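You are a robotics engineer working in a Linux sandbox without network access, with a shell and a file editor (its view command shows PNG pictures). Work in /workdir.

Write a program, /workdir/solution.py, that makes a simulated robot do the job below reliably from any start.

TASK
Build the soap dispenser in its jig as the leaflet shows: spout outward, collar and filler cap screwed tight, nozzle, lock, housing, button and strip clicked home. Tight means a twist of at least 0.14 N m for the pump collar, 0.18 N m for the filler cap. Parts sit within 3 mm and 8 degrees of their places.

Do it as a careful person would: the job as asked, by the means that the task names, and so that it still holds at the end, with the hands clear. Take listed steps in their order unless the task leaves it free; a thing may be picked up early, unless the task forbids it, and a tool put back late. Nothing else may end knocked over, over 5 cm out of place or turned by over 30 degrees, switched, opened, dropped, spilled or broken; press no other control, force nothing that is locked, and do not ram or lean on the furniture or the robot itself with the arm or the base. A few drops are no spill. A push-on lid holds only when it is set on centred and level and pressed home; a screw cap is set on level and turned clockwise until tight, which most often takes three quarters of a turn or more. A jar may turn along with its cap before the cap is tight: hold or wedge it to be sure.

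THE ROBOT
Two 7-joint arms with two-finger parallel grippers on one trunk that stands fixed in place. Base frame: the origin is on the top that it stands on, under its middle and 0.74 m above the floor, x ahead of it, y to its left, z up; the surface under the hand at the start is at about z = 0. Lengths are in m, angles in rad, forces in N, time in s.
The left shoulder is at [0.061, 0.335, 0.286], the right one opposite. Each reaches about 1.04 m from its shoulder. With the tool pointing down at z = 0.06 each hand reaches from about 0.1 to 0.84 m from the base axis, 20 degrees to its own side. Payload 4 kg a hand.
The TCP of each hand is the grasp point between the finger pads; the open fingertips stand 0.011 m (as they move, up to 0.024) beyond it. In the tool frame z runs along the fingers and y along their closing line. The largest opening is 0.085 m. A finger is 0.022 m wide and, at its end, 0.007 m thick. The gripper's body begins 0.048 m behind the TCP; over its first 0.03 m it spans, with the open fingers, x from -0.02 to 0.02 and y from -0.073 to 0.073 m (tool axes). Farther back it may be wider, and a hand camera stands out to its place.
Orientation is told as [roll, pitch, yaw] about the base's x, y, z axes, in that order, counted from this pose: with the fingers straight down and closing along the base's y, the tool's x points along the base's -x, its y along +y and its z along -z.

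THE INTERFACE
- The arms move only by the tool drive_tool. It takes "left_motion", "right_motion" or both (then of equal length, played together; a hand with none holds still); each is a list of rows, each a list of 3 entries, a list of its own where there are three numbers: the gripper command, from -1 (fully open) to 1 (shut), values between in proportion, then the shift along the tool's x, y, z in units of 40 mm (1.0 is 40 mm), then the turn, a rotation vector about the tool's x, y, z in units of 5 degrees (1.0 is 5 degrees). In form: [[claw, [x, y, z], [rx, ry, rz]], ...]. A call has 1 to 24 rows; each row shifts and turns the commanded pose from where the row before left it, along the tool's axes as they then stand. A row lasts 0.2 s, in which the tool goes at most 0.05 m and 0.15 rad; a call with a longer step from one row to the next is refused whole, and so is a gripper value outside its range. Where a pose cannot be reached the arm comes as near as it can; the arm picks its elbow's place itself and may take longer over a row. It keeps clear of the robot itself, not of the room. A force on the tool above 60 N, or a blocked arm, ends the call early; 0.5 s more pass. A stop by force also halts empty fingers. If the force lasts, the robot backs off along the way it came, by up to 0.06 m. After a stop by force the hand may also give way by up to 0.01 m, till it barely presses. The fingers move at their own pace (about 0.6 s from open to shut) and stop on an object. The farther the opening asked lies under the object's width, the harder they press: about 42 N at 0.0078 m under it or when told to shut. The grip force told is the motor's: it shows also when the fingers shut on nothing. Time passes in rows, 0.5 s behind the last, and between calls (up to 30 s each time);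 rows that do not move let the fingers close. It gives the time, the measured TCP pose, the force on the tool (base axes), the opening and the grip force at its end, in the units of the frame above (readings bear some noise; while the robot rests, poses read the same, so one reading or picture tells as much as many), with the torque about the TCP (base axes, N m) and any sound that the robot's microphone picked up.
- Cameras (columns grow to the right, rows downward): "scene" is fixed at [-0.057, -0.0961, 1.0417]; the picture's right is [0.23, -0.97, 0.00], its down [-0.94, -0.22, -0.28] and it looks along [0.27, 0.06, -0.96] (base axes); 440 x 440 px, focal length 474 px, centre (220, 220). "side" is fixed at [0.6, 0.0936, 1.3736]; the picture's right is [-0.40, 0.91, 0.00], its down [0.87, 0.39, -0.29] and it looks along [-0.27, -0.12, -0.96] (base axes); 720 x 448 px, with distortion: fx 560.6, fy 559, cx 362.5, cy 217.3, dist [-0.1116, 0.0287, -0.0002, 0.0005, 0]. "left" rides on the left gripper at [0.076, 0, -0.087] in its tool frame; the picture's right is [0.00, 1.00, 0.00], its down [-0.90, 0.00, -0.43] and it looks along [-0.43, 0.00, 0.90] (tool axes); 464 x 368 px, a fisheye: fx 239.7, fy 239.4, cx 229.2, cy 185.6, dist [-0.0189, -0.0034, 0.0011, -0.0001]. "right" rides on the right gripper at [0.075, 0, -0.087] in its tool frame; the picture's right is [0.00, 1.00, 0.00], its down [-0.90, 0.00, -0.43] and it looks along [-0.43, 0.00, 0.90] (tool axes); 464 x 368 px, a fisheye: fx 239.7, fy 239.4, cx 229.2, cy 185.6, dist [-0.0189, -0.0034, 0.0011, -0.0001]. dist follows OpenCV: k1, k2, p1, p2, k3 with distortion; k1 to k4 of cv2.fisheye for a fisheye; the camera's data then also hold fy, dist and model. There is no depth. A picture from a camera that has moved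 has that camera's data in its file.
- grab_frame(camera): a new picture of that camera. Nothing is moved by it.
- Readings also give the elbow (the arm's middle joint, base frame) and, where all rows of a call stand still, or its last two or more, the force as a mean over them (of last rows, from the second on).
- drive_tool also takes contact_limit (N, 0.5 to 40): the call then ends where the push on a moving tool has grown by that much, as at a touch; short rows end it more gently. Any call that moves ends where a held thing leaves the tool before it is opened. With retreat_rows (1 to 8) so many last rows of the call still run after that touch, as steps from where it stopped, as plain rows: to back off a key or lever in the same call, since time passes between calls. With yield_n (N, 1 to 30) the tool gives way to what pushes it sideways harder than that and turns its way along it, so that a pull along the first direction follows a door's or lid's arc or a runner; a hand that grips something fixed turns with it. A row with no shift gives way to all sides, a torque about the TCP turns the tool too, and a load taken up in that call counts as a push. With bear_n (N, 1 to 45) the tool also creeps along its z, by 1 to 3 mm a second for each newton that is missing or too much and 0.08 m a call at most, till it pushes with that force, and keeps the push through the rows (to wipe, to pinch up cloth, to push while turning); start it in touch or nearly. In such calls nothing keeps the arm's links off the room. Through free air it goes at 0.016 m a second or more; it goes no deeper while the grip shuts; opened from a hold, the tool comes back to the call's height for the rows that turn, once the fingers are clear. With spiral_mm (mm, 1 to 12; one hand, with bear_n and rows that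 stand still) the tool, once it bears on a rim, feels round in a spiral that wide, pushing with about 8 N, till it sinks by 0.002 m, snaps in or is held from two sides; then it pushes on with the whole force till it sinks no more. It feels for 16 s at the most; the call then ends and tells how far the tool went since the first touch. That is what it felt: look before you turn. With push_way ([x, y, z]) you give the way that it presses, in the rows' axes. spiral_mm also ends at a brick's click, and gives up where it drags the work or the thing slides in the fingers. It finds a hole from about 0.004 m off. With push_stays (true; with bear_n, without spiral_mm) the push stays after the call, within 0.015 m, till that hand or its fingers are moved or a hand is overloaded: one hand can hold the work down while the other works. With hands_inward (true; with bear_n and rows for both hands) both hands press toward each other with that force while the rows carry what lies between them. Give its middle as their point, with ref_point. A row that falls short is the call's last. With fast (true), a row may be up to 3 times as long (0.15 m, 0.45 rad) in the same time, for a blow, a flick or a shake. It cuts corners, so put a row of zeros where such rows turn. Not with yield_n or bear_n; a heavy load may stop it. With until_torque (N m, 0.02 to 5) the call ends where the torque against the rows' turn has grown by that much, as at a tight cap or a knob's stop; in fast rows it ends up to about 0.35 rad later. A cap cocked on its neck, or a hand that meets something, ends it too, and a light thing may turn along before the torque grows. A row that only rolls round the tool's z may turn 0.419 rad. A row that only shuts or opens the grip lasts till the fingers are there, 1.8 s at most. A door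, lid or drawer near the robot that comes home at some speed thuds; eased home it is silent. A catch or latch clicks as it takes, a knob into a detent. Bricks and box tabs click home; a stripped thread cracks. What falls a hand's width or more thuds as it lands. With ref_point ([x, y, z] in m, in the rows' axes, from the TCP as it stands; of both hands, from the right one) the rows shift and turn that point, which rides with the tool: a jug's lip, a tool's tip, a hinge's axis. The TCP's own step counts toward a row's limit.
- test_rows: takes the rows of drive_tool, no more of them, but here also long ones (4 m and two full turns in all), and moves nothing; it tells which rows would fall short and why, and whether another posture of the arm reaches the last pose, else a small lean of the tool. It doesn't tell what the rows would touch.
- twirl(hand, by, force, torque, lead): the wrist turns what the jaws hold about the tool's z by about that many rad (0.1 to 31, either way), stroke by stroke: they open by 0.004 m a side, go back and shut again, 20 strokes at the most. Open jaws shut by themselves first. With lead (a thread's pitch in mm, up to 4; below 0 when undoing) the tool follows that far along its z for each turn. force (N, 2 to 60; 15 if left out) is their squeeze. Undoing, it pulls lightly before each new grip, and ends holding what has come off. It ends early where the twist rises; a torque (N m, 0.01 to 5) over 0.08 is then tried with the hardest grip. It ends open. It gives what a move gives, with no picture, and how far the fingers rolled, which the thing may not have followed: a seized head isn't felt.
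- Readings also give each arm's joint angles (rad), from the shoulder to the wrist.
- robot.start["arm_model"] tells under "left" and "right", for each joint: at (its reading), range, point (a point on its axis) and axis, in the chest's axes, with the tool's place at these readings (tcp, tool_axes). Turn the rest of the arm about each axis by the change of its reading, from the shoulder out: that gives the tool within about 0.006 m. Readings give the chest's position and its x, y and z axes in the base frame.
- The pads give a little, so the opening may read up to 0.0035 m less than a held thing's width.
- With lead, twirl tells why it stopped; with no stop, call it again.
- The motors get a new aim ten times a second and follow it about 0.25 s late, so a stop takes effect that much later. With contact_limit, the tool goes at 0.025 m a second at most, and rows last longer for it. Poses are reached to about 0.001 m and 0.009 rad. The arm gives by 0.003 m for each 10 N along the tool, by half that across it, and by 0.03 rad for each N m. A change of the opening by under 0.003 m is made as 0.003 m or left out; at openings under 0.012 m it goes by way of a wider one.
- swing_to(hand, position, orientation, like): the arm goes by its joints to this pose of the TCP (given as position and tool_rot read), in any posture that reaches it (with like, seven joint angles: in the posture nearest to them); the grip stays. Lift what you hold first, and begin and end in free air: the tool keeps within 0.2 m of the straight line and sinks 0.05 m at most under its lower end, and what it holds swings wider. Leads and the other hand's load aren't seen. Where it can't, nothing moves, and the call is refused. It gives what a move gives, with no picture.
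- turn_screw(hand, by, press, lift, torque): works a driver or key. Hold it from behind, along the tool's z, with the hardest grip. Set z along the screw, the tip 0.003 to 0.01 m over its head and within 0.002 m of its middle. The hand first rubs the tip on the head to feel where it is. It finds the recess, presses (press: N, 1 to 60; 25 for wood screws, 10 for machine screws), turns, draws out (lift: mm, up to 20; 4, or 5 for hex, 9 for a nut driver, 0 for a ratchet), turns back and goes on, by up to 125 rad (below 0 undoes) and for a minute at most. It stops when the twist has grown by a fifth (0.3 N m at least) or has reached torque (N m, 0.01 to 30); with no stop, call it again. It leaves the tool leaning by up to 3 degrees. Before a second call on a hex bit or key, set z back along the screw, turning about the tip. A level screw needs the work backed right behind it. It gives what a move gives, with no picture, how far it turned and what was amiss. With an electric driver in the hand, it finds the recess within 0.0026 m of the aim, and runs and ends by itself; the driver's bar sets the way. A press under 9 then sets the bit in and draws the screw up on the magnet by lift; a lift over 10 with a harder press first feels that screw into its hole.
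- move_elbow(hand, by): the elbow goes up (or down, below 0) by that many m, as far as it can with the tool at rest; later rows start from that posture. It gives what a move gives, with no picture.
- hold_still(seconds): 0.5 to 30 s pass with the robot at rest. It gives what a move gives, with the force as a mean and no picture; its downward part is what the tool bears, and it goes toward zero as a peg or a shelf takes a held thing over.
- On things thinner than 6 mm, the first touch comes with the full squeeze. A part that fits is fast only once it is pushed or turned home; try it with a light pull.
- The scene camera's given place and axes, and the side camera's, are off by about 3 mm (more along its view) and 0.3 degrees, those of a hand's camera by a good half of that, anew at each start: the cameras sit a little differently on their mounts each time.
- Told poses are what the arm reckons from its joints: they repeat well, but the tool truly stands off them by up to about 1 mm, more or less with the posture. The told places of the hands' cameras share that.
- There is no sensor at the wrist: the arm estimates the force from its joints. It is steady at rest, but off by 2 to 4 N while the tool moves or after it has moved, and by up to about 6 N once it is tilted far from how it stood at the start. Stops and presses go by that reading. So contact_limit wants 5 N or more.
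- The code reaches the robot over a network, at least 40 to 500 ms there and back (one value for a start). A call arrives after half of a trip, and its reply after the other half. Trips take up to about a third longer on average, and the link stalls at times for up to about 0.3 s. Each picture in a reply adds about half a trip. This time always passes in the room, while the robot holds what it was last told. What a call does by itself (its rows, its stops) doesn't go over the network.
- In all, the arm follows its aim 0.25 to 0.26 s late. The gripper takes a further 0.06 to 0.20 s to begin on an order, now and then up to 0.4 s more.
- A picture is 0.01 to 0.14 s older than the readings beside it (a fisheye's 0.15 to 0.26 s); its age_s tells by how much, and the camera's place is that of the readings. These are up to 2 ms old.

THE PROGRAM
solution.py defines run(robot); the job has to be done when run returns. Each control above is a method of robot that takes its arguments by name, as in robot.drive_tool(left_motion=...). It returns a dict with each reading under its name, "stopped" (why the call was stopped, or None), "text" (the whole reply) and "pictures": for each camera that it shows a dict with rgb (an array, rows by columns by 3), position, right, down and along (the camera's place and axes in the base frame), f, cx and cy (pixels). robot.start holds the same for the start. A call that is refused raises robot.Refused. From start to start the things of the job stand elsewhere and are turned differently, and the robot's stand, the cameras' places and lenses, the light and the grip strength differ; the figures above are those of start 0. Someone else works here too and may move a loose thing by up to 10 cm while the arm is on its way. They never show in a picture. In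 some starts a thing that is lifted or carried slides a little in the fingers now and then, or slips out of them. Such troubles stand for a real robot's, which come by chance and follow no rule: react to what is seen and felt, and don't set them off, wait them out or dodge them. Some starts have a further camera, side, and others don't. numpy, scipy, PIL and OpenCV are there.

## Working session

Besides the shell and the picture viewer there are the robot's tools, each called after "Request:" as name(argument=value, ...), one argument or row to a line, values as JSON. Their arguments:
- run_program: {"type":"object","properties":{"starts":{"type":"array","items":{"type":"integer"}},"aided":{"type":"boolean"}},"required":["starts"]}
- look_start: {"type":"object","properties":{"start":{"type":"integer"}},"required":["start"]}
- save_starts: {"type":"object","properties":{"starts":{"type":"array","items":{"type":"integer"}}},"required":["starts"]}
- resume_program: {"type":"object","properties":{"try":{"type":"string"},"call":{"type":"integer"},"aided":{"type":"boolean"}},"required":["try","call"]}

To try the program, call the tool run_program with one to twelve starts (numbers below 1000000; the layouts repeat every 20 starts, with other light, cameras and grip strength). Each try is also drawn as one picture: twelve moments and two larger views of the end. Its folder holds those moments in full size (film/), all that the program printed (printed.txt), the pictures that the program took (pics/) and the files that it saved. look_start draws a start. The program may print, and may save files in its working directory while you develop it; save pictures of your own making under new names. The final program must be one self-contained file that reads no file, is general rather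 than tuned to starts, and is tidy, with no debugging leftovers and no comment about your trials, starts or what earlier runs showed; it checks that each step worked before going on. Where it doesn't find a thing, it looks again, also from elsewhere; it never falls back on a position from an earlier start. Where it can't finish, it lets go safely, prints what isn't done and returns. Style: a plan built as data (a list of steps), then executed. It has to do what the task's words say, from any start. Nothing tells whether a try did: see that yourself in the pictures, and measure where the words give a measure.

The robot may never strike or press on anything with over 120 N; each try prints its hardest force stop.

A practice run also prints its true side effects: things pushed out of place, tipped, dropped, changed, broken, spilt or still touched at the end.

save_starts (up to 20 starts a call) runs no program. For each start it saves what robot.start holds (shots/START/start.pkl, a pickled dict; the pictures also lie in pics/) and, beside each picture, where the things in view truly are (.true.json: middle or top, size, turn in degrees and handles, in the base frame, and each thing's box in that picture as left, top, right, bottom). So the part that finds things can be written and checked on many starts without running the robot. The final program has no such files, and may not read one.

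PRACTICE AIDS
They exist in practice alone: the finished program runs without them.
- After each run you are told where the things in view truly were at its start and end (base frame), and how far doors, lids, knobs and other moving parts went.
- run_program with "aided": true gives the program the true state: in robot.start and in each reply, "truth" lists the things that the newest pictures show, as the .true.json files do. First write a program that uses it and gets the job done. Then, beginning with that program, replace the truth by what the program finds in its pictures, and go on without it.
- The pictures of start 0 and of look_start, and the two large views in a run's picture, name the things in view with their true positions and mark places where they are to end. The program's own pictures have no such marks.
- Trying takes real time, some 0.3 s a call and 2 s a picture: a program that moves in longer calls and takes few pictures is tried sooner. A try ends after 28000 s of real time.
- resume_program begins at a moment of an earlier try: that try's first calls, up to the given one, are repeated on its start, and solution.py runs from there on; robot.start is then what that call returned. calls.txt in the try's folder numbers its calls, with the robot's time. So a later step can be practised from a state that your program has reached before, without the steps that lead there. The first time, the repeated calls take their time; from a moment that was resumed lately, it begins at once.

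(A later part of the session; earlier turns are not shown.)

```bash
cd /workdir && wc -l src/*.py dev/*.py && cat src/a_geometry.py src/b_arm.py
```

```text
    96 src/a_geometry.py
   153 src/b_arm.py
   118 src/c_drive.py
   128 src/d_shapes.py
   194 src/e_camera.py
    66 src/f_parts.py
    38 src/g_bench.py
   262 src/h_find.py
    38 dev/aid.py
    19 dev/avg.py
    45 dev/base.py
    38 dev/cam.py
    10 dev/data.py
    14 dev/e1.py
    28 dev/e2.py
    20 dev/e3.py
    26 dev/e4.py
    30 dev/e5.py
    78 dev/e6.py
     6 dev/e7.py
    34 dev/e8.py
    35 dev/fitdev.py
    38 dev/fitjig.py
    55 dev/fitjig2.py
    35 dev/kin.py
    74 dev/lib6.py
    65 dev/mover.py
    50 dev/refine.py
    10 dev/sheet.py
    49 dev/solids.py
     1 dev/t18.py
    30 dev/testfind.py
     6 dev/truth.py
    13 dev/truthpose.py
    24 dev/vis.py
  1926 total
"""Builds the soap dispenser in its jig, in the order of the leaflet."""
from dataclasses import dataclass, field
from functools import cached_property, lru_cache
from itertools import product

import cv2
import numpy as np
from scipy.optimize import linear_sum_assignment
from scipy.spatial.transform import Rotation

MM = 0.001
DEG = np.pi / 180
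UP = np.array([0.0, 0.0, 1.0])
DOWN_FRAME = np.diag([-1.0, 1.0, -1.0])


class Trouble(Exception):
    """A step did not work out."""


# ---------------------------------------------------------------- geometry

def rot_x(a):
    c, s = np.cos(a), np.sin(a)
    return np.array([[1.0, 0, 0], [0, c, -s], [0, s, c]])


def rot_y(a):
    c, s = np.cos(a), np.sin(a)
    return np.array([[c, 0, s], [0, 1.0, 0], [-s, 0, c]])


def rot_z(a):
    c, s = np.cos(a), np.sin(a)
    return np.array([[c, -s, 0], [s, c, 0], [0, 0, 1.0]])


def rot_about(vector):
    return cv2.Rodrigues(np.asarray(vector, float))[0]


def turn_vector(matrix):
    return Rotation.from_matrix(matrix).as_rotvec()


def wrap(angle, period=2 * np.pi):
    return (angle + period / 2) % period - period / 2


def length(v):
    return np.linalg.norm(v, axis=-1)


def unit(v):
    return v / (length(v)[..., None] + 1e-12)


class Pose:
    """A rigid frame; poses compose with @, and calling one maps points out of it."""

    def __init__(self, p=(0, 0, 0), R=None):
        self.p = np.array(p, float)
        self.R = np.eye(3) if R is None else np.array(R, float)

    def __matmul__(self, other):
        return Pose(self(other.p), self.R @ other.R)

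    def __call__(self, points):
        return np.asarray(points, float) @ self.R.T + self.p

    def inv(self):
        return Pose(-self.p @ self.R, self.R.T)

    def moved(self, shift):
        return Pose(self.p + shift, self.R)

    def raised(self, height):
        return self.moved(UP * height)

    def at_least(self, height):
        return self.raised(max(0.0, height - self.p[2]))

    def towards(self, other, share):
        turn = rot_about(turn_vector(self.R.T @ other.R) * share)
        return Pose(self.p + (other.p - self.p) * share, self.R @ turn)

    @property
    def yaw(self):
        return np.arctan2(-self.R[0, 1], self.R[1, 1])


def pointing_down(yaw, lean=0.0):
    """Tool axes for fingers that point down, leant about their closing line."""
    return rot_z(yaw) @ rot_y(lean) @ DOWN_FRAME


# ---------------------------------------------------------------- the arms and the room

SIDES = {"left": 1.0, "right": -1.0}
SHOULDER = np.array([0.06, 0.33, 0.2857])
UPPER_ARM, FOREARM, HAND = 0.4209, 0.3145, 0.3095
JOINT_LOW = np.array([-3.05, -2.19, -3.05, 0.25, -3.05, -2.04, -3.05])
JOINT_HIGH = np.array([3.05, 2.19, 3.05, 2.53, 3.05, 2.04, 3.05])
JOINT_MARGIN = np.array([0.2, 0.2, 0.2, 0.04, 0.2, 0.1, 0.2])
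FULL_OPENING = 0.085
TURN_STEP = 0.14


def other_hand(hand):
    return "left" if hand == "right" else "right"


def forward(hand, q):
    """The tool's pose and the places of shoulder, elbow and wrist. The arms are mirror images."""
    mirror = np.diag([1, SIDES[hand], 1])
    upper = rot_z(-q[0]) @ rot_y(q[1])
    fore = upper @ rot_z(q[2]) @ rot_y(q[3])
    elbow = SHOULDER + upper[:, 2] * UPPER_ARM
    wrist = elbow + fore[:, 2] * FOREARM
    tool = fore @ rot_z(q[4]) @ rot_y(q[5]) @ rot_z(q[6] + np.pi)
    return (Pose(mirror @ (wrist + tool[:, 2] * HAND), mirror @ tool @ mirror),
            np.array([SHOULDER, elbow, wrist]) @ mirror)


def inverse(hand, pose, swivel):
    """Joint angles for a pose, with the elbow swung outward by swivel; None if out of range."""
    mirror = np.diag([1, SIDES[hand], 1])
    tool = mirror @ pose.R @ mirror
    reach = mirror @ pose.p - tool[:, 2] * HAND - SHOULDER
    span = length(reach)
    bend = (span ** 2 - UPPER_ARM ** 2 - FOREARM ** 2) / (2 * UPPER_ARM * FOREARM)
    if abs(bend) > 1:
        return None
    way = reach / span
    out = unit(np.array([-way[1], way[0], 0]))
    over = unit(UP - way * way[2])
    along = (UPPER_ARM ** 2 - FOREARM ** 2 + span ** 2) / (2 * span)
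    elbow = way * along + np.sqrt(UPPER_ARM ** 2 - along ** 2) * (over * np.cos(swivel) + out * np.sin(swivel))
    sign = 1.0 if elbow[:2] @ way[:2] >= 0 else -1.0
    q1, q2 = -np.arctan2(sign * elbow[1], sign * elbow[0]), sign * np.arccos(elbow[2] / UPPER_ARM)
    upper = rot_z(-q1) @ rot_y(q2)
    fore = upper.T @ (reach - elbow)
    q3, q4 = np.arctan2(fore[1], fore[0]), np.arccos(bend)
    wrist = (upper @ rot_z(q3) @ rot_y(q4)).T @ tool
    sign = 1.0 if wrist[0, 2] > -abs(wrist[1, 2]) else -1.0
    q5, q6 = np.arctan2(sign * wrist[1, 2], sign * wrist[0, 2]), sign * np.arccos(np.clip(wrist[2, 2], -1, 1))
    roll = (rot_z(q5) @ rot_y(q6)).T @ wrist
    q = np.array([q1, q2, q3, q4, q5, q6, wrap(np.arctan2(roll[1, 0], roll[0, 0]) - np.pi)])
    return q if np.all((q > JOINT_LOW + JOINT_MARGIN) & (q < JOINT_HIGH - JOINT_MARGIN)) else None


def tip_depth(opening):
    """How far the fingertips stand beyond the TCP."""
    return 0.011 + 0.05715 * (np.sqrt(1 - (opening / 0.1143 - 0.103) ** 2) - 0.767)


def lattice(x, y, z, gap):
    axes = [np.linspace(a, b, max(2, int(np.ceil((b - a) / gap)) + 1)) for a, b in (x, y, z)]
    return np.stack(np.meshgrid(*axes), -1).reshape(-1, 3)


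@lru_cache(maxsize=64)
def hand_shape(opening):
    """Points on the fingers, and on the rest of the hand, in the tool frame."""
    y, tip = opening / 2, tip_depth(opening)
    finger = np.vstack([lattice((-0.011, 0.011), (y, y + 0.007), (tip - 0.038, tip), 0.008),
                        lattice((-0.007, 0.007), (y + 0.012, y + 0.013), (tip - 0.038, tip - 0.007), 0.008)])
    link = np.vstack([lattice((-0.018, 0.018), (y, y + 0.031), (tip - 0.056, tip - 0.044), 0.016),
                      lattice((-0.02, 0.02), (0.0, 0.072), (-0.095, -0.062), 0.02)])
    body = np.vstack([link, link * [1, -1, 1],
                      lattice((-0.056, 0.04), (-0.036, 0.036), (-0.16, -0.085), 0.026),
                      lattice((0.06, 0.09), (-0.02, 0.02), (-0.115, -0.086), 0.02),
                      lattice((0.09, 0.1), (-0.02, 0.02), (-0.115, -0.1), 0.02),
                      lattice((0.04, 0.088), (-0.046, 0.046), (-0.2, -0.157), 0.031),
                      lattice((-0.04, 0.04), (-0.04, 0.04), (-0.34, -0.19), 0.04)])
    return np.vstack([finger, finger * [1, -1, 1]]), body


def limb_points(joints):
    shares = np.linspace(0, 1, 7)[:, None]
    return np.vstack([joints[0] + shares[3:] * (joints[1] - joints[0]),
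                      joints[1] + shares * (joints[2] - joints[1])])


@dataclass
class Block:
    """An obstacle: a box whose upright edges may be rounded."""
    pose: Pose
    half: tuple
    radius: float = 0.0


def upright_block(x, y, z, radius=0.0):
    low, high = np.array([x, y, z], float).T
    return Block(Pose((low + high) / 2), (high - low) / 2, radius)


def arm_blocks(hand, q):
    tool, joints = forward(hand, q)
    blocks = [Block(tool @ Pose((0.02, 0, -0.16)), (0.082, 0.075, 0.185))]
    for a, b in zip(joints, joints[1:]):
        z = unit(b - a)
        x = unit(np.cross(z, [0.1, 1, 0]))
        blocks.append(Block(Pose((a + b) / 2, np.stack([x, np.cross(z, x), z], 1)),
                            (0.06, 0.06, length(b - a) / 2 + 0.05), 0.06))
    return blocks


class Room:
    """Distances to a set of blocks."""

    def __init__(self, blocks):
        self.centres = np.array([b.pose.p for b in blocks])
        self.axes = np.array([b.pose.R for b in blocks])
        self.radii = np.array([b.radius for b in blocks])
        self.cores = np.array([b.half for b in blocks]) - self.radii[:, None] * [1, 1, 0]

    def gap(self, points):
        q = np.abs((points[None] - self.centres[:, None]) @ self.axes) - self.cores[:, None]
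        side = (np.hypot(np.maximum(q[..., 0], 0), np.maximum(q[..., 1], 0))
                + np.minimum(np.maximum(q[..., 0], q[..., 1]), 0) - self.radii[:, None])
        return (np.hypot(np.maximum(side, 0), np.maximum(q[..., 2], 0))
                + np.minimum(np.maximum(side, q[..., 2]), 0)).min()

    def hand_gaps(self, tool, opening):
        return [self.gap(tool(points)) for points in hand_shape(round(opening, 3))]

    def posture(self, hand, poses):
        """The joint angles for each pose, if one posture of the arm serves them all."""
        for swivel in (0.0, 0.35, -0.35, 0.7, -0.7):
            qs = [inverse(hand, pose, swivel) for pose in poses]
            if any(q is None for q in qs) or np.ptp(qs, axis=0).max() > 1.2:
                continue
            if all(self.gap(limb_points(forward(hand, q)[1])) > 0.075 for q in qs):
                return qs
        return None


def joint_path(hand, start, goal, q_start, q_goal, step):
    """Poses from start to goal as an even turn of all joints gives them, but at an even climb."""
    def pose_at(share):
        tool = forward(hand, q_start + share * (q_goal - q_start))[0]
        tool.p[2] = start.p[2] + share * (goal.p[2] - start.p[2])
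        return tool

    poses = [pose_at(share) for share in np.linspace(0, 1, 9)]
    pace = max(max(length(b.p - a.p) / step, length(turn_vector(a.R.T @ b.R)) / TURN_STEP)
               for a, b in zip(poses, poses[1:]))
    return [pose_at(share) for share in np.linspace(0, 1, int(8.4 * pace) + 2)[1:-1]] + [goal]
```

```bash
cd /workdir && cat src/c_drive.py src/d_shapes.py src/e_camera.py
```

```text
# ---------------------------------------------------------------- driving

STILL = [0.0, 0.0, 0.0]


class Slipped(Trouble):
    """The part has left the fingers."""


class Arm:
    """One arm: keeps its commanded pose and turns poses into rows."""

    def __init__(self, rig, hand):
        self.rig, self.hand = rig, hand
        self.claw = -1.0
        self.aim = self.pose
        self.mount = Pose()
        self.load = None

    def reading(self, name):
        return self.rig.readings[f"{self.hand}_{name}"]

    @property
    def pose(self):
        turn = Rotation.from_euler("xyz", self.reading("tool_rot")).as_matrix()
        return Pose(self.reading("position"), turn @ DOWN_FRAME)

    @property
    def joints(self):
        return np.array(self.reading("joint angles"))

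    @property
    def width(self):
        return self.reading("width")

    @property
    def force(self):
        return np.array(self.reading("wrist_force"))

    def rows(self, path, step, turn_step=TURN_STEP):
        rows = []
        for start, goal in zip([self.aim] + path, path):
            turn = turn_vector(start.R.T @ goal.R)
            n = max(1, int(np.ceil(max(length(goal.p - start.p) / step, length(turn) / turn_step))))
            shift = (goal.p - start.p) / n
            rows += [[self.claw, ((start.R @ rot_about(turn * i / n)).T @ shift / 0.04).tolist(),
                      (turn / n / (5 * DEG)).tolist()] for i in range(n)]
        return rows

    def drive(self, rows, **options):
        for first in range(0, len(rows), 24):
            reply = self.rig.call("drive_tool", **{f"{self.hand}_motion": rows[first:first + 24]}, **options)
            if reply["stopped"]:
                self.halted(reply["stopped"])
                break
        return reply

    def halted(self, why):
        self.aim = self.pose
        if "left the tool" in why:
            raise Slipped("it slipped out of the fingers")

    def go(self, *path, step=0.04):
        """Goes through free air, straight from pose to pose."""
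        goal = path[-1]
        if len(path) == 1 and np.allclose(goal.p, self.aim.p) and np.allclose(goal.R, self.aim.R):
            return
        stop = self.drive(self.rows(list(path), step, 1.06 * TURN_STEP))["stopped"]
        here = self.pose
        if stop or length(here.p - goal.p) > 0.006 or length(turn_vector(here.R.T @ goal.R)) > 0.04:
            self.aim = here
            raise Trouble(f"the {self.hand} hand did not get through: {stop or 'it fell short'}")
        self.aim = goal

    def in_reach(self, path):
        waypoints = path[::-1 - len(path) // 20][::-1]
        reply = self.rig.call("test_rows", **{f"{self.hand}_motion": self.rows(waypoints, 9.0, 9.0)})
        return "every row is in reach" in reply["text"]

    def swing(self, goal, joints):
        angles = Rotation.from_matrix(goal.R @ DOWN_FRAME).as_euler("xyz")
        stop = self.rig.call("swing_to", hand=self.hand, position=goal.p.tolist(),
                             orientation=angles.tolist(), like=joints.tolist())["stopped"]
        if stop:
            self.halted(stop)
            raise Trouble(f"the {self.hand} arm was stopped on its way: {stop}")
        self.aim = goal

    def jaws(self, opening):
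        self.claw = float(np.clip(1 - 2 * opening / FULL_OPENING, -1, 1))
        self.drive([[self.claw, STILL, STILL]])

    def rest(self):
        self.rig.call("hold_still", seconds=0.5)

    def look(self):
        self.rest()
        picture = self.rig.call("grab_frame", camera=self.hand)["pictures"][self.hand]
        return View(picture, self.pose, self.width, self.mount)


class Rig:
    """The robot with its newest readings."""

    def __init__(self, robot):
        self.robot = robot
        self.readings = dict(robot.start)
        self.arms = {hand: Arm(self, hand) for hand in SIDES}

    def call(self, control, **arguments):
        try:
            reply = getattr(self.robot, control)(**arguments)
        except self.robot.Refused as refusal:
            raise Trouble(f"{control} was refused: {refusal}") from None
        self.readings.update(reply)
        return reply


# ---------------------------------------------------------------- shapes

CORNERS = np.array([(1, 1), (-1, 1), (-1, -1), (1, -1)])


class Solid:
    """A section of (radius, height) corners, in mm, swept round an axis or round a rectangle."""
    GRAIN = 0.1 * MM

    def __init__(self, section, at=(0, 0, 0), box=None, turn=None):
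        self.section = np.array(section, float) * MM
        self.pose = Pose(np.array(at, float) * MM, turn)
        self.box = None if box is None else np.array(box, float) * MM
        half = self.section[:, 0].max() + (np.zeros(2) if box is None else self.box)
        self.low = np.r_[-half, self.section[:, 1].min()]
        self.high = np.r_[half, self.section[:, 1].max()]

    @cached_property
    def filled(self):
        """The section as a raster, drawn in a little so that the solid does not hide its own surface."""
        cells = np.round((self.section - [0, self.low[2]]) / self.GRAIN).astype(np.int32) + [0, 4]
        cells[cells[:, 0] == 0, 0] = -9
        filled = np.zeros(cells.max(0)[::-1] + 4, np.uint8)
        cv2.fillPoly(filled, [cells], 1)
        return cv2.erode(filled, np.ones((5, 5), np.uint8)) > 0

    def contains(self, points):
        x, y, z = np.moveaxis(points, -1, 0)
        radius = np.hypot(x, y) if self.box is None else np.maximum(abs(x) - self.box[0], abs(y) - self.box[1])
        rows, columns = self.filled.shape
        return self.filled[np.clip((z - self.low[2]) / self.GRAIN + 4.5, 0, rows - 1).astype(int),
                           np.clip(radius / self.GRAIN + 0.5, 0, columns - 1).astype(int)]

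    def hides(self, points, eye):
        way = eye - points + 1e-9
        a, b = (self.low - points) / way, (self.high - points) / way
        enter, leave = np.minimum(a, b).max(1).clip(0, 1), np.maximum(a, b).min(1).clip(0, 1)
        hit = enter < leave
        shares = enter[hit, None] + (leave - enter)[hit, None] * np.linspace(0, 1, 40) ** 1.5
        hit[hit] = self.contains(points[hit, None] + shares[..., None] * way[hit, None]).any(1)
        return hit

    def ring(self, radius, height, count=20):
        if self.box is not None:
            return np.c_[CORNERS * (self.box + radius), np.full(4, height)]
        angles = np.arange(count) * 2 * np.pi / count
        return np.stack([radius * np.cos(angles), radius * np.sin(angles), np.full(count, height)], 1)

    def bands(self):
        """The lower and upper ring of each stretch of the outer wall."""
        return [self.pose([self.ring(*a), self.ring(*b)])
                for a, b in zip(self.section, self.section[1:]) if b[1] > a[1]]

    def edges(self, eye, gap):
        """Points on the creases, and on the outline as seen from eye, with their directions."""
        found = []

        def line(a, b):
            count = int(length(b - a) / gap + 0.3)
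            shares = (np.arange(count)[:, None] + 0.5) / max(count, 1)
            found.append((a + shares * (b - a), np.tile(unit(b - a), (count, 1))))

        for (r, z), (r2, z2) in zip(self.section, np.roll(self.section, -1, 0)):
            if r == 0:
                continue
            if self.box is not None:
                here, there = self.ring(r, z), self.ring(r2, z2)
                for k in range(4):
                    line(here[k], here[k - 1])
                    if z != z2:
                        line(here[k], there[k])
                continue
            points = self.ring(r, z, max(10, int(2 * np.pi * r / gap)))
            found.append((points, unit(np.cross(UP, points))))
            cosine = (r + (eye[2] - z) * (r2 - r) / (z2 - z)) / length(eye[:2]) if z2 > z else 1.0
            for side in (-1, 1) if abs(cosine) < 1 else ():
                out = rot_z(np.arctan2(eye[1], eye[0]) + side * np.arccos(cosine))[:, 0]
                line(out * r + UP * z, out * r2 + UP * z2)
        return np.vstack([f[0] for f in found]), np.vstack([f[1] for f in found])


def post(radius, low, high, bore=0.0, **where):
    return Solid([(bore, low), (radius, low), (radius, high), (bore, high)], **where)


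def brick(half_x, half_y, low, high, at=(0, 0, 0), turn=None):
    least = min(half_x, half_y)
    return post(least, low, high, at=at, box=(half_x - least, half_y - least), turn=turn)


class Shape:
    """Solids that move together."""

    def __init__(self, *solids):
        self.solids = solids
        self.bands = [band for solid in solids for band in solid.bands()]
        self.points = np.vstack([band.reshape(-1, 3) for band in self.bands])
        self.breaks = np.cumsum([band.size // 3 for band in self.bands])[:-1]
        self.low, self.high = self.points.min(0), self.points.max(0)
        self.middle = (self.low + self.high) / 2

    @cached_property
    def faces(self):
        """Polygons that enclose the shape, with points along their sides, as a fisheye bends them."""
        faces = []
        for band in self.bands:
            low, high = band[:, ::1 + band.shape[1] // 20]
            faces += [low, high] + [np.array([low[k - 1], low[k], high[k], high[k - 1]]) for k in range(len(low))]
        return [np.linspace(face, np.roll(face, -1, 0), 8, False, axis=1).reshape(-1, 3) for face in faces]

    def hides(self, points, eye):
        frames = [solid.pose.inv() for solid in self.solids]
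        return np.any([solid.hides(frame(points), frame(eye)) for solid, frame in zip(self.solids, frames)], 0)

    def edges(self, eye, gap):
        found = [(solid.pose, *solid.edges(solid.pose.inv()(eye), gap)) for solid in self.solids]
        return np.vstack([pose(p) for pose, p, _ in found]), np.vstack([t @ pose.R.T for pose, _, t in found])


def finger_shape(opening):
    """What the hand's own camera sees of the hand, in the tool frame."""
    y, tip = opening / 2 / MM, tip_depth(opening) / MM
    pieces = [(11, 3.6, tip - 38, tip, y + 3.6), (7.5, 3.5, tip - 38, tip - 6, y + 10.2),
              (14, 12, tip - 62, tip - 37, y + 11), (19, 40, tip - 75, tip - 48, y + 37)]
    return Shape(brick(38, 45, -100, -72),
                 *[brick(dx, dy, low, high, (0, side * at, 0)) for dx, dy, low, high, at in pieces for side in (-1, 1)])


# ---------------------------------------------------------------- cameras and edge fitting

GREY = np.float32([0.22, 0.12])


class View:
    """A picture of a hand's camera. Its mount is the correction of the camera's told place."""

    def __init__(self, picture, tool, opening, mount):
        self.image = picture["rgb"].astype(np.float32)
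        self.told = Pose(picture["position"], np.stack([picture[k] for k in ("right", "down", "along")], 1))
        self.focal = np.array([picture["f"], picture["fy"]])
        self.centre = np.array([picture["cx"], picture["cy"]])
        self.bend = np.r_[np.array(picture["dist"])[::-1], 1.0]
        self.size = np.array(self.image.shape[1::-1])
        self.tool, self.opening = tool, opening
        self.set_mount(mount)

    def set_mount(self, mount):
        self.pose = self.told @ mount
        hand = self.cover([(finger_shape(self.opening), self.tool)])
        lit = np.zeros_like(hand)
        cv2.circle(lit, tuple(self.centre.astype(int).tolist()), int(0.99 * self.focal[0]), 1, -1)
        self.open = cv2.erode(lit & ~hand, np.ones((5, 5), np.uint8), borderValue=0) > 0

    @cached_property
    def tone(self):
        """Red and blue against green, and brightness, in logarithms and as compared with the green mat."""
        red, green, blue = np.moveaxis(np.log(cv2.GaussianBlur(self.image, (0, 0), 0.7) + 12), 2, 0)
        tone = np.dstack([red - green, blue - green, (red + green + blue) / 3])
        mat = self.open & (tone[..., 0] < -0.1) & (tone[..., 1] < -0.03)
        return tone - np.median(tone[mat if mat.any() else self.open], 0)

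    @cached_property
    def marks(self):
        """From -1 where the mat shows to 1 where something else does; shadows do not count."""
        hue = self.tone[..., :2] / GREY
        mat = (length(hue) < 0.6)[..., None] * self.open[..., None] * np.float32([1, 1])
        local = cv2.blur(hue * mat, (41, 41)) / (cv2.blur(mat, (41, 41)) + 0.02)
        change = length(hue - local)
        full = np.maximum(length(1 - local), 0.8 * cv2.dilate(change, np.ones((5, 5), np.uint8)))
        marks = np.clip(4 * change / full - 1.9, -1, 1).astype(np.float32)
        return cv2.morphologyEx(marks, cv2.MORPH_CLOSE, np.ones((3, 3), np.uint8))

    def lens(self, points):
        """Pixels of points that are given in the camera's frame."""
        aside = np.hypot(points[..., 0], points[..., 1]) + 1e-12
        angle = np.arctan2(aside, points[..., 2]).clip(0, 1.7)
        scale = angle * np.polyval(self.bend, angle ** 2) / aside
        return self.centre + self.focal * points[..., :2] * scale[..., None]

    def project(self, points):
        return self.lens(self.pose.inv()(points))

    def ground(self, pixels, height=0.0):
        """Where the rays through pixels meet a level plane."""
        flat = (np.asarray(pixels, float) - self.centre) / self.focal
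        angle = bent = length(flat)
        for _ in range(4):
            angle = bent / np.polyval(self.bend, angle ** 2)
        rays = np.concatenate([unit(flat) * np.sin(angle)[..., None], np.cos(angle)[..., None]], -1) @ self.pose.R.T
        return self.pose.p + rays * ((height - self.pose.p[2]) / np.minimum(rays[..., 2:], -0.02))

    def lookup(self, picture, pixels):
        column, row = np.moveaxis(np.clip(np.round(pixels), 0, self.size - 1).astype(int), -1, 0)
        return picture[row, column]

    def sees(self, points):
        return self.lookup(self.open, self.project(points))

    def cover(self, things):
        """The pixels that these shapes cover at their poses."""
        mask = np.zeros(self.image.shape[:2], np.uint8)
        for shape, pose in things:
            for face in shape.faces:
                points = self.pose.inv()(pose(face))
                if (points[:, 2] > 0).any():
                    cv2.fillPoly(mask, [np.round(self.lens(points) * 8).astype(np.int32)], 1, cv2.LINE_8, 3)
        return mask

    def patch(self, points, breaks, pose, border):
        """The outline of some convex clusters of points in a patch of its own, and the patch's first pixel."""
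        pixels = self.project(pose(points))
        corner = np.floor(pixels.min(0)).astype(int) - border
        mask = np.zeros((np.ceil(pixels.max(0)).astype(int) + border + 1 - corner)[::-1], np.uint8)
        for hull in np.split(np.round((pixels - corner) * 8).astype(np.int32), breaks):
            cv2.fillConvexPoly(mask, cv2.convexHull(hull), 1, cv2.LINE_8, 3)
        return mask, corner

    def pixel_size(self, point):
        return length(point - self.pose.p) / self.focal[0]


class Tracing:
    """The edges that a group of shapes should show in one view, kept in the group's frame."""

    def __init__(self, view, frame, members, others=(), spacing=3.0):
        self.view = view
        eye, found = view.pose.p, []
        placed = [(shape, frame @ pose) for shape, pose in members]
        for shape, pose in placed:
            points, ways = shape.edges(pose.inv()(eye), spacing * view.pixel_size(pose(shape.middle)))
            found.append((pose(points), ways @ pose.R.T))
        points, ways = np.vstack([f[0] for f in found]), np.vstack([f[1] for f in found])
        shown = view.sees(points)
        for shape, pose in placed + list(others):
            shown[shown] = ~shape.hides(pose.inv()(points[shown]), pose.inv()(eye))
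        self.points, self.ways = frame.inv()(points[shown]), ways[shown] @ frame.R
        self.trust = np.ones(len(self.points))

    def contrast(self, seen_as, reach):
        """Each point's pixel, the edge's normal, and the contrast along it in steps of half a pixel."""
        pixels = self.view.lens(seen_as(self.points))
        along = unit(self.view.lens(seen_as(self.points + 1e-4 * self.ways)) - pixels)
        normal = along[:, ::-1] * [-1, 1]
        steps = np.arange(-2 * reach - 1, 2 * reach + 2)[None, :, None] / 2
        colours = sum(cv2.remap(self.view.image, (pixels[:, None] + steps * normal[:, None] + k * along[:, None])
                                .astype(np.float32), None, cv2.INTER_CUBIC) for k in (-1, 0, 1)) / 3
        return pixels, normal, length(colours[:, 2:] - colours[:, :-2])

    def match(self, seen_as, reach):
        """The nearest clear edge for each point: its pixel, the normal, and a weight."""
        pixels, normal, contrast = self.contrast(seen_as, reach + 1)
        inner = contrast[:, 1:-1]
        offsets = np.arange(-2 * reach - 1, 2 * reach + 2) / 2
        merit = (inner >= contrast[:, 2:]) * (inner > contrast[:, :-2]) * inner / (1 + (1.5 * offsets / reach) ** 2)
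        rows, best = np.arange(len(pixels)), merit.argmax(1)
        before, peak, after = (contrast[rows, best + k] for k in range(3))
        offset = offsets[best] + 0.5 * np.clip(0.5 * (before - after) / (before - 2 * peak + after - 1e-9), -1, 1)
        weight = (merit.max(1) > 0) * peak ** 2 / (peak ** 2 + EDGE_CONTRAST ** 2) * self.trust
        return pixels + offset[:, None] * normal, normal, weight


EDGE_CONTRAST = 10.0


@dataclass
class Fit:
    """The values found, their spread, and the share of the expected edges that the pictures bear out."""
    values: np.ndarray
    spread: np.ndarray
    support: float
    count: int


def edge_slopes(tracing, seen_as, values, normal):
    """The pixels at these values, and how far each value moves them along the normals."""
    def pixels(v):
        return tracing.view.lens(seen_as(v)(tracing.points))

    here = pixels(values)
    return here, np.stack([((pixels(values + step) - here) * normal).sum(1) * 1e5
                           for step in np.eye(len(values)) * 1e-5], 1)


def search_edges(tracing, seen_as, spans):
    """The values, within their spans round zero, at which the most edges meet contrast."""
    zero = np.zeros(len(spans))
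    _, slopes = edge_slopes(tracing, seen_as, zero, tracing.contrast(seen_as(zero), 0)[1])
    travel = np.percentile(abs(slopes), 90, axis=0) * spans
    reach = int(min(40, travel.sum() + 2))
    contrast = tracing.contrast(seen_as(zero), reach)[2]
    crest = np.maximum(contrast - 0.7 * cv2.blur(contrast, (11, 1)), 0)
    merit = crest / (crest + 0.6 * EDGE_CONTRAST) * tracing.trust[:, None]
    axes = [np.linspace(-span, span, 2 * int(min(pixels, 14)) + 1) if pixels >= 1 else [0.0]
            for span, pixels in zip(spans, travel)]
    trials = np.array(list(product(*axes)))
    some = np.arange(0, len(merit), 1 + len(merit) // 300)
    columns = np.clip(np.round(2 * (reach + trials @ slopes[some].T)), 0, 4 * reach).astype(int)
    return trials[merit[some, columns].sum(1).argmax()]


def fit_edges(tracings, spreads, values, reaches=(2, 2, 1)):
    """Least squares for values that place each tracing in its camera's frame; they are expected near zero."""
    stiffness = np.diag((0.6 / np.array(spreads)) ** 2)
    for reach in reaches:
        matches = [tracing.match(seen_as(values), reach) for tracing, seen_as in tracings]
        misses, slopes = [], []
        for (tracing, seen_as), (target, normal, _) in zip(tracings, matches):
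            pixels, slope = edge_slopes(tracing, seen_as, values, normal)
            misses.append(((target - pixels) * normal).sum(1))
            slopes.append(slope)
        miss, slope = np.concatenate(misses), np.vstack(slopes)
        strength, change = np.concatenate([m[2] for m in matches]), np.zeros(len(values))
        for width in (1.0, 0.7, 0.5, 0.5):
            weight = strength / (1 + ((miss - slope @ change) / (width * reach ** 0.5)) ** 2)
            firmness = slope.T @ (slope * weight[:, None]) + stiffness
            change = np.linalg.solve(firmness, slope.T @ (weight * miss) - stiffness @ values)
        values = values + change
    met = strength * np.exp(-((miss - slope @ change) / 0.9) ** 2)
    return Fit(values, 0.6 * np.sqrt(np.diag(np.linalg.inv(firmness))),
               met.sum() / sum(t.trust.sum() for t, _ in tracings), len(miss))
```

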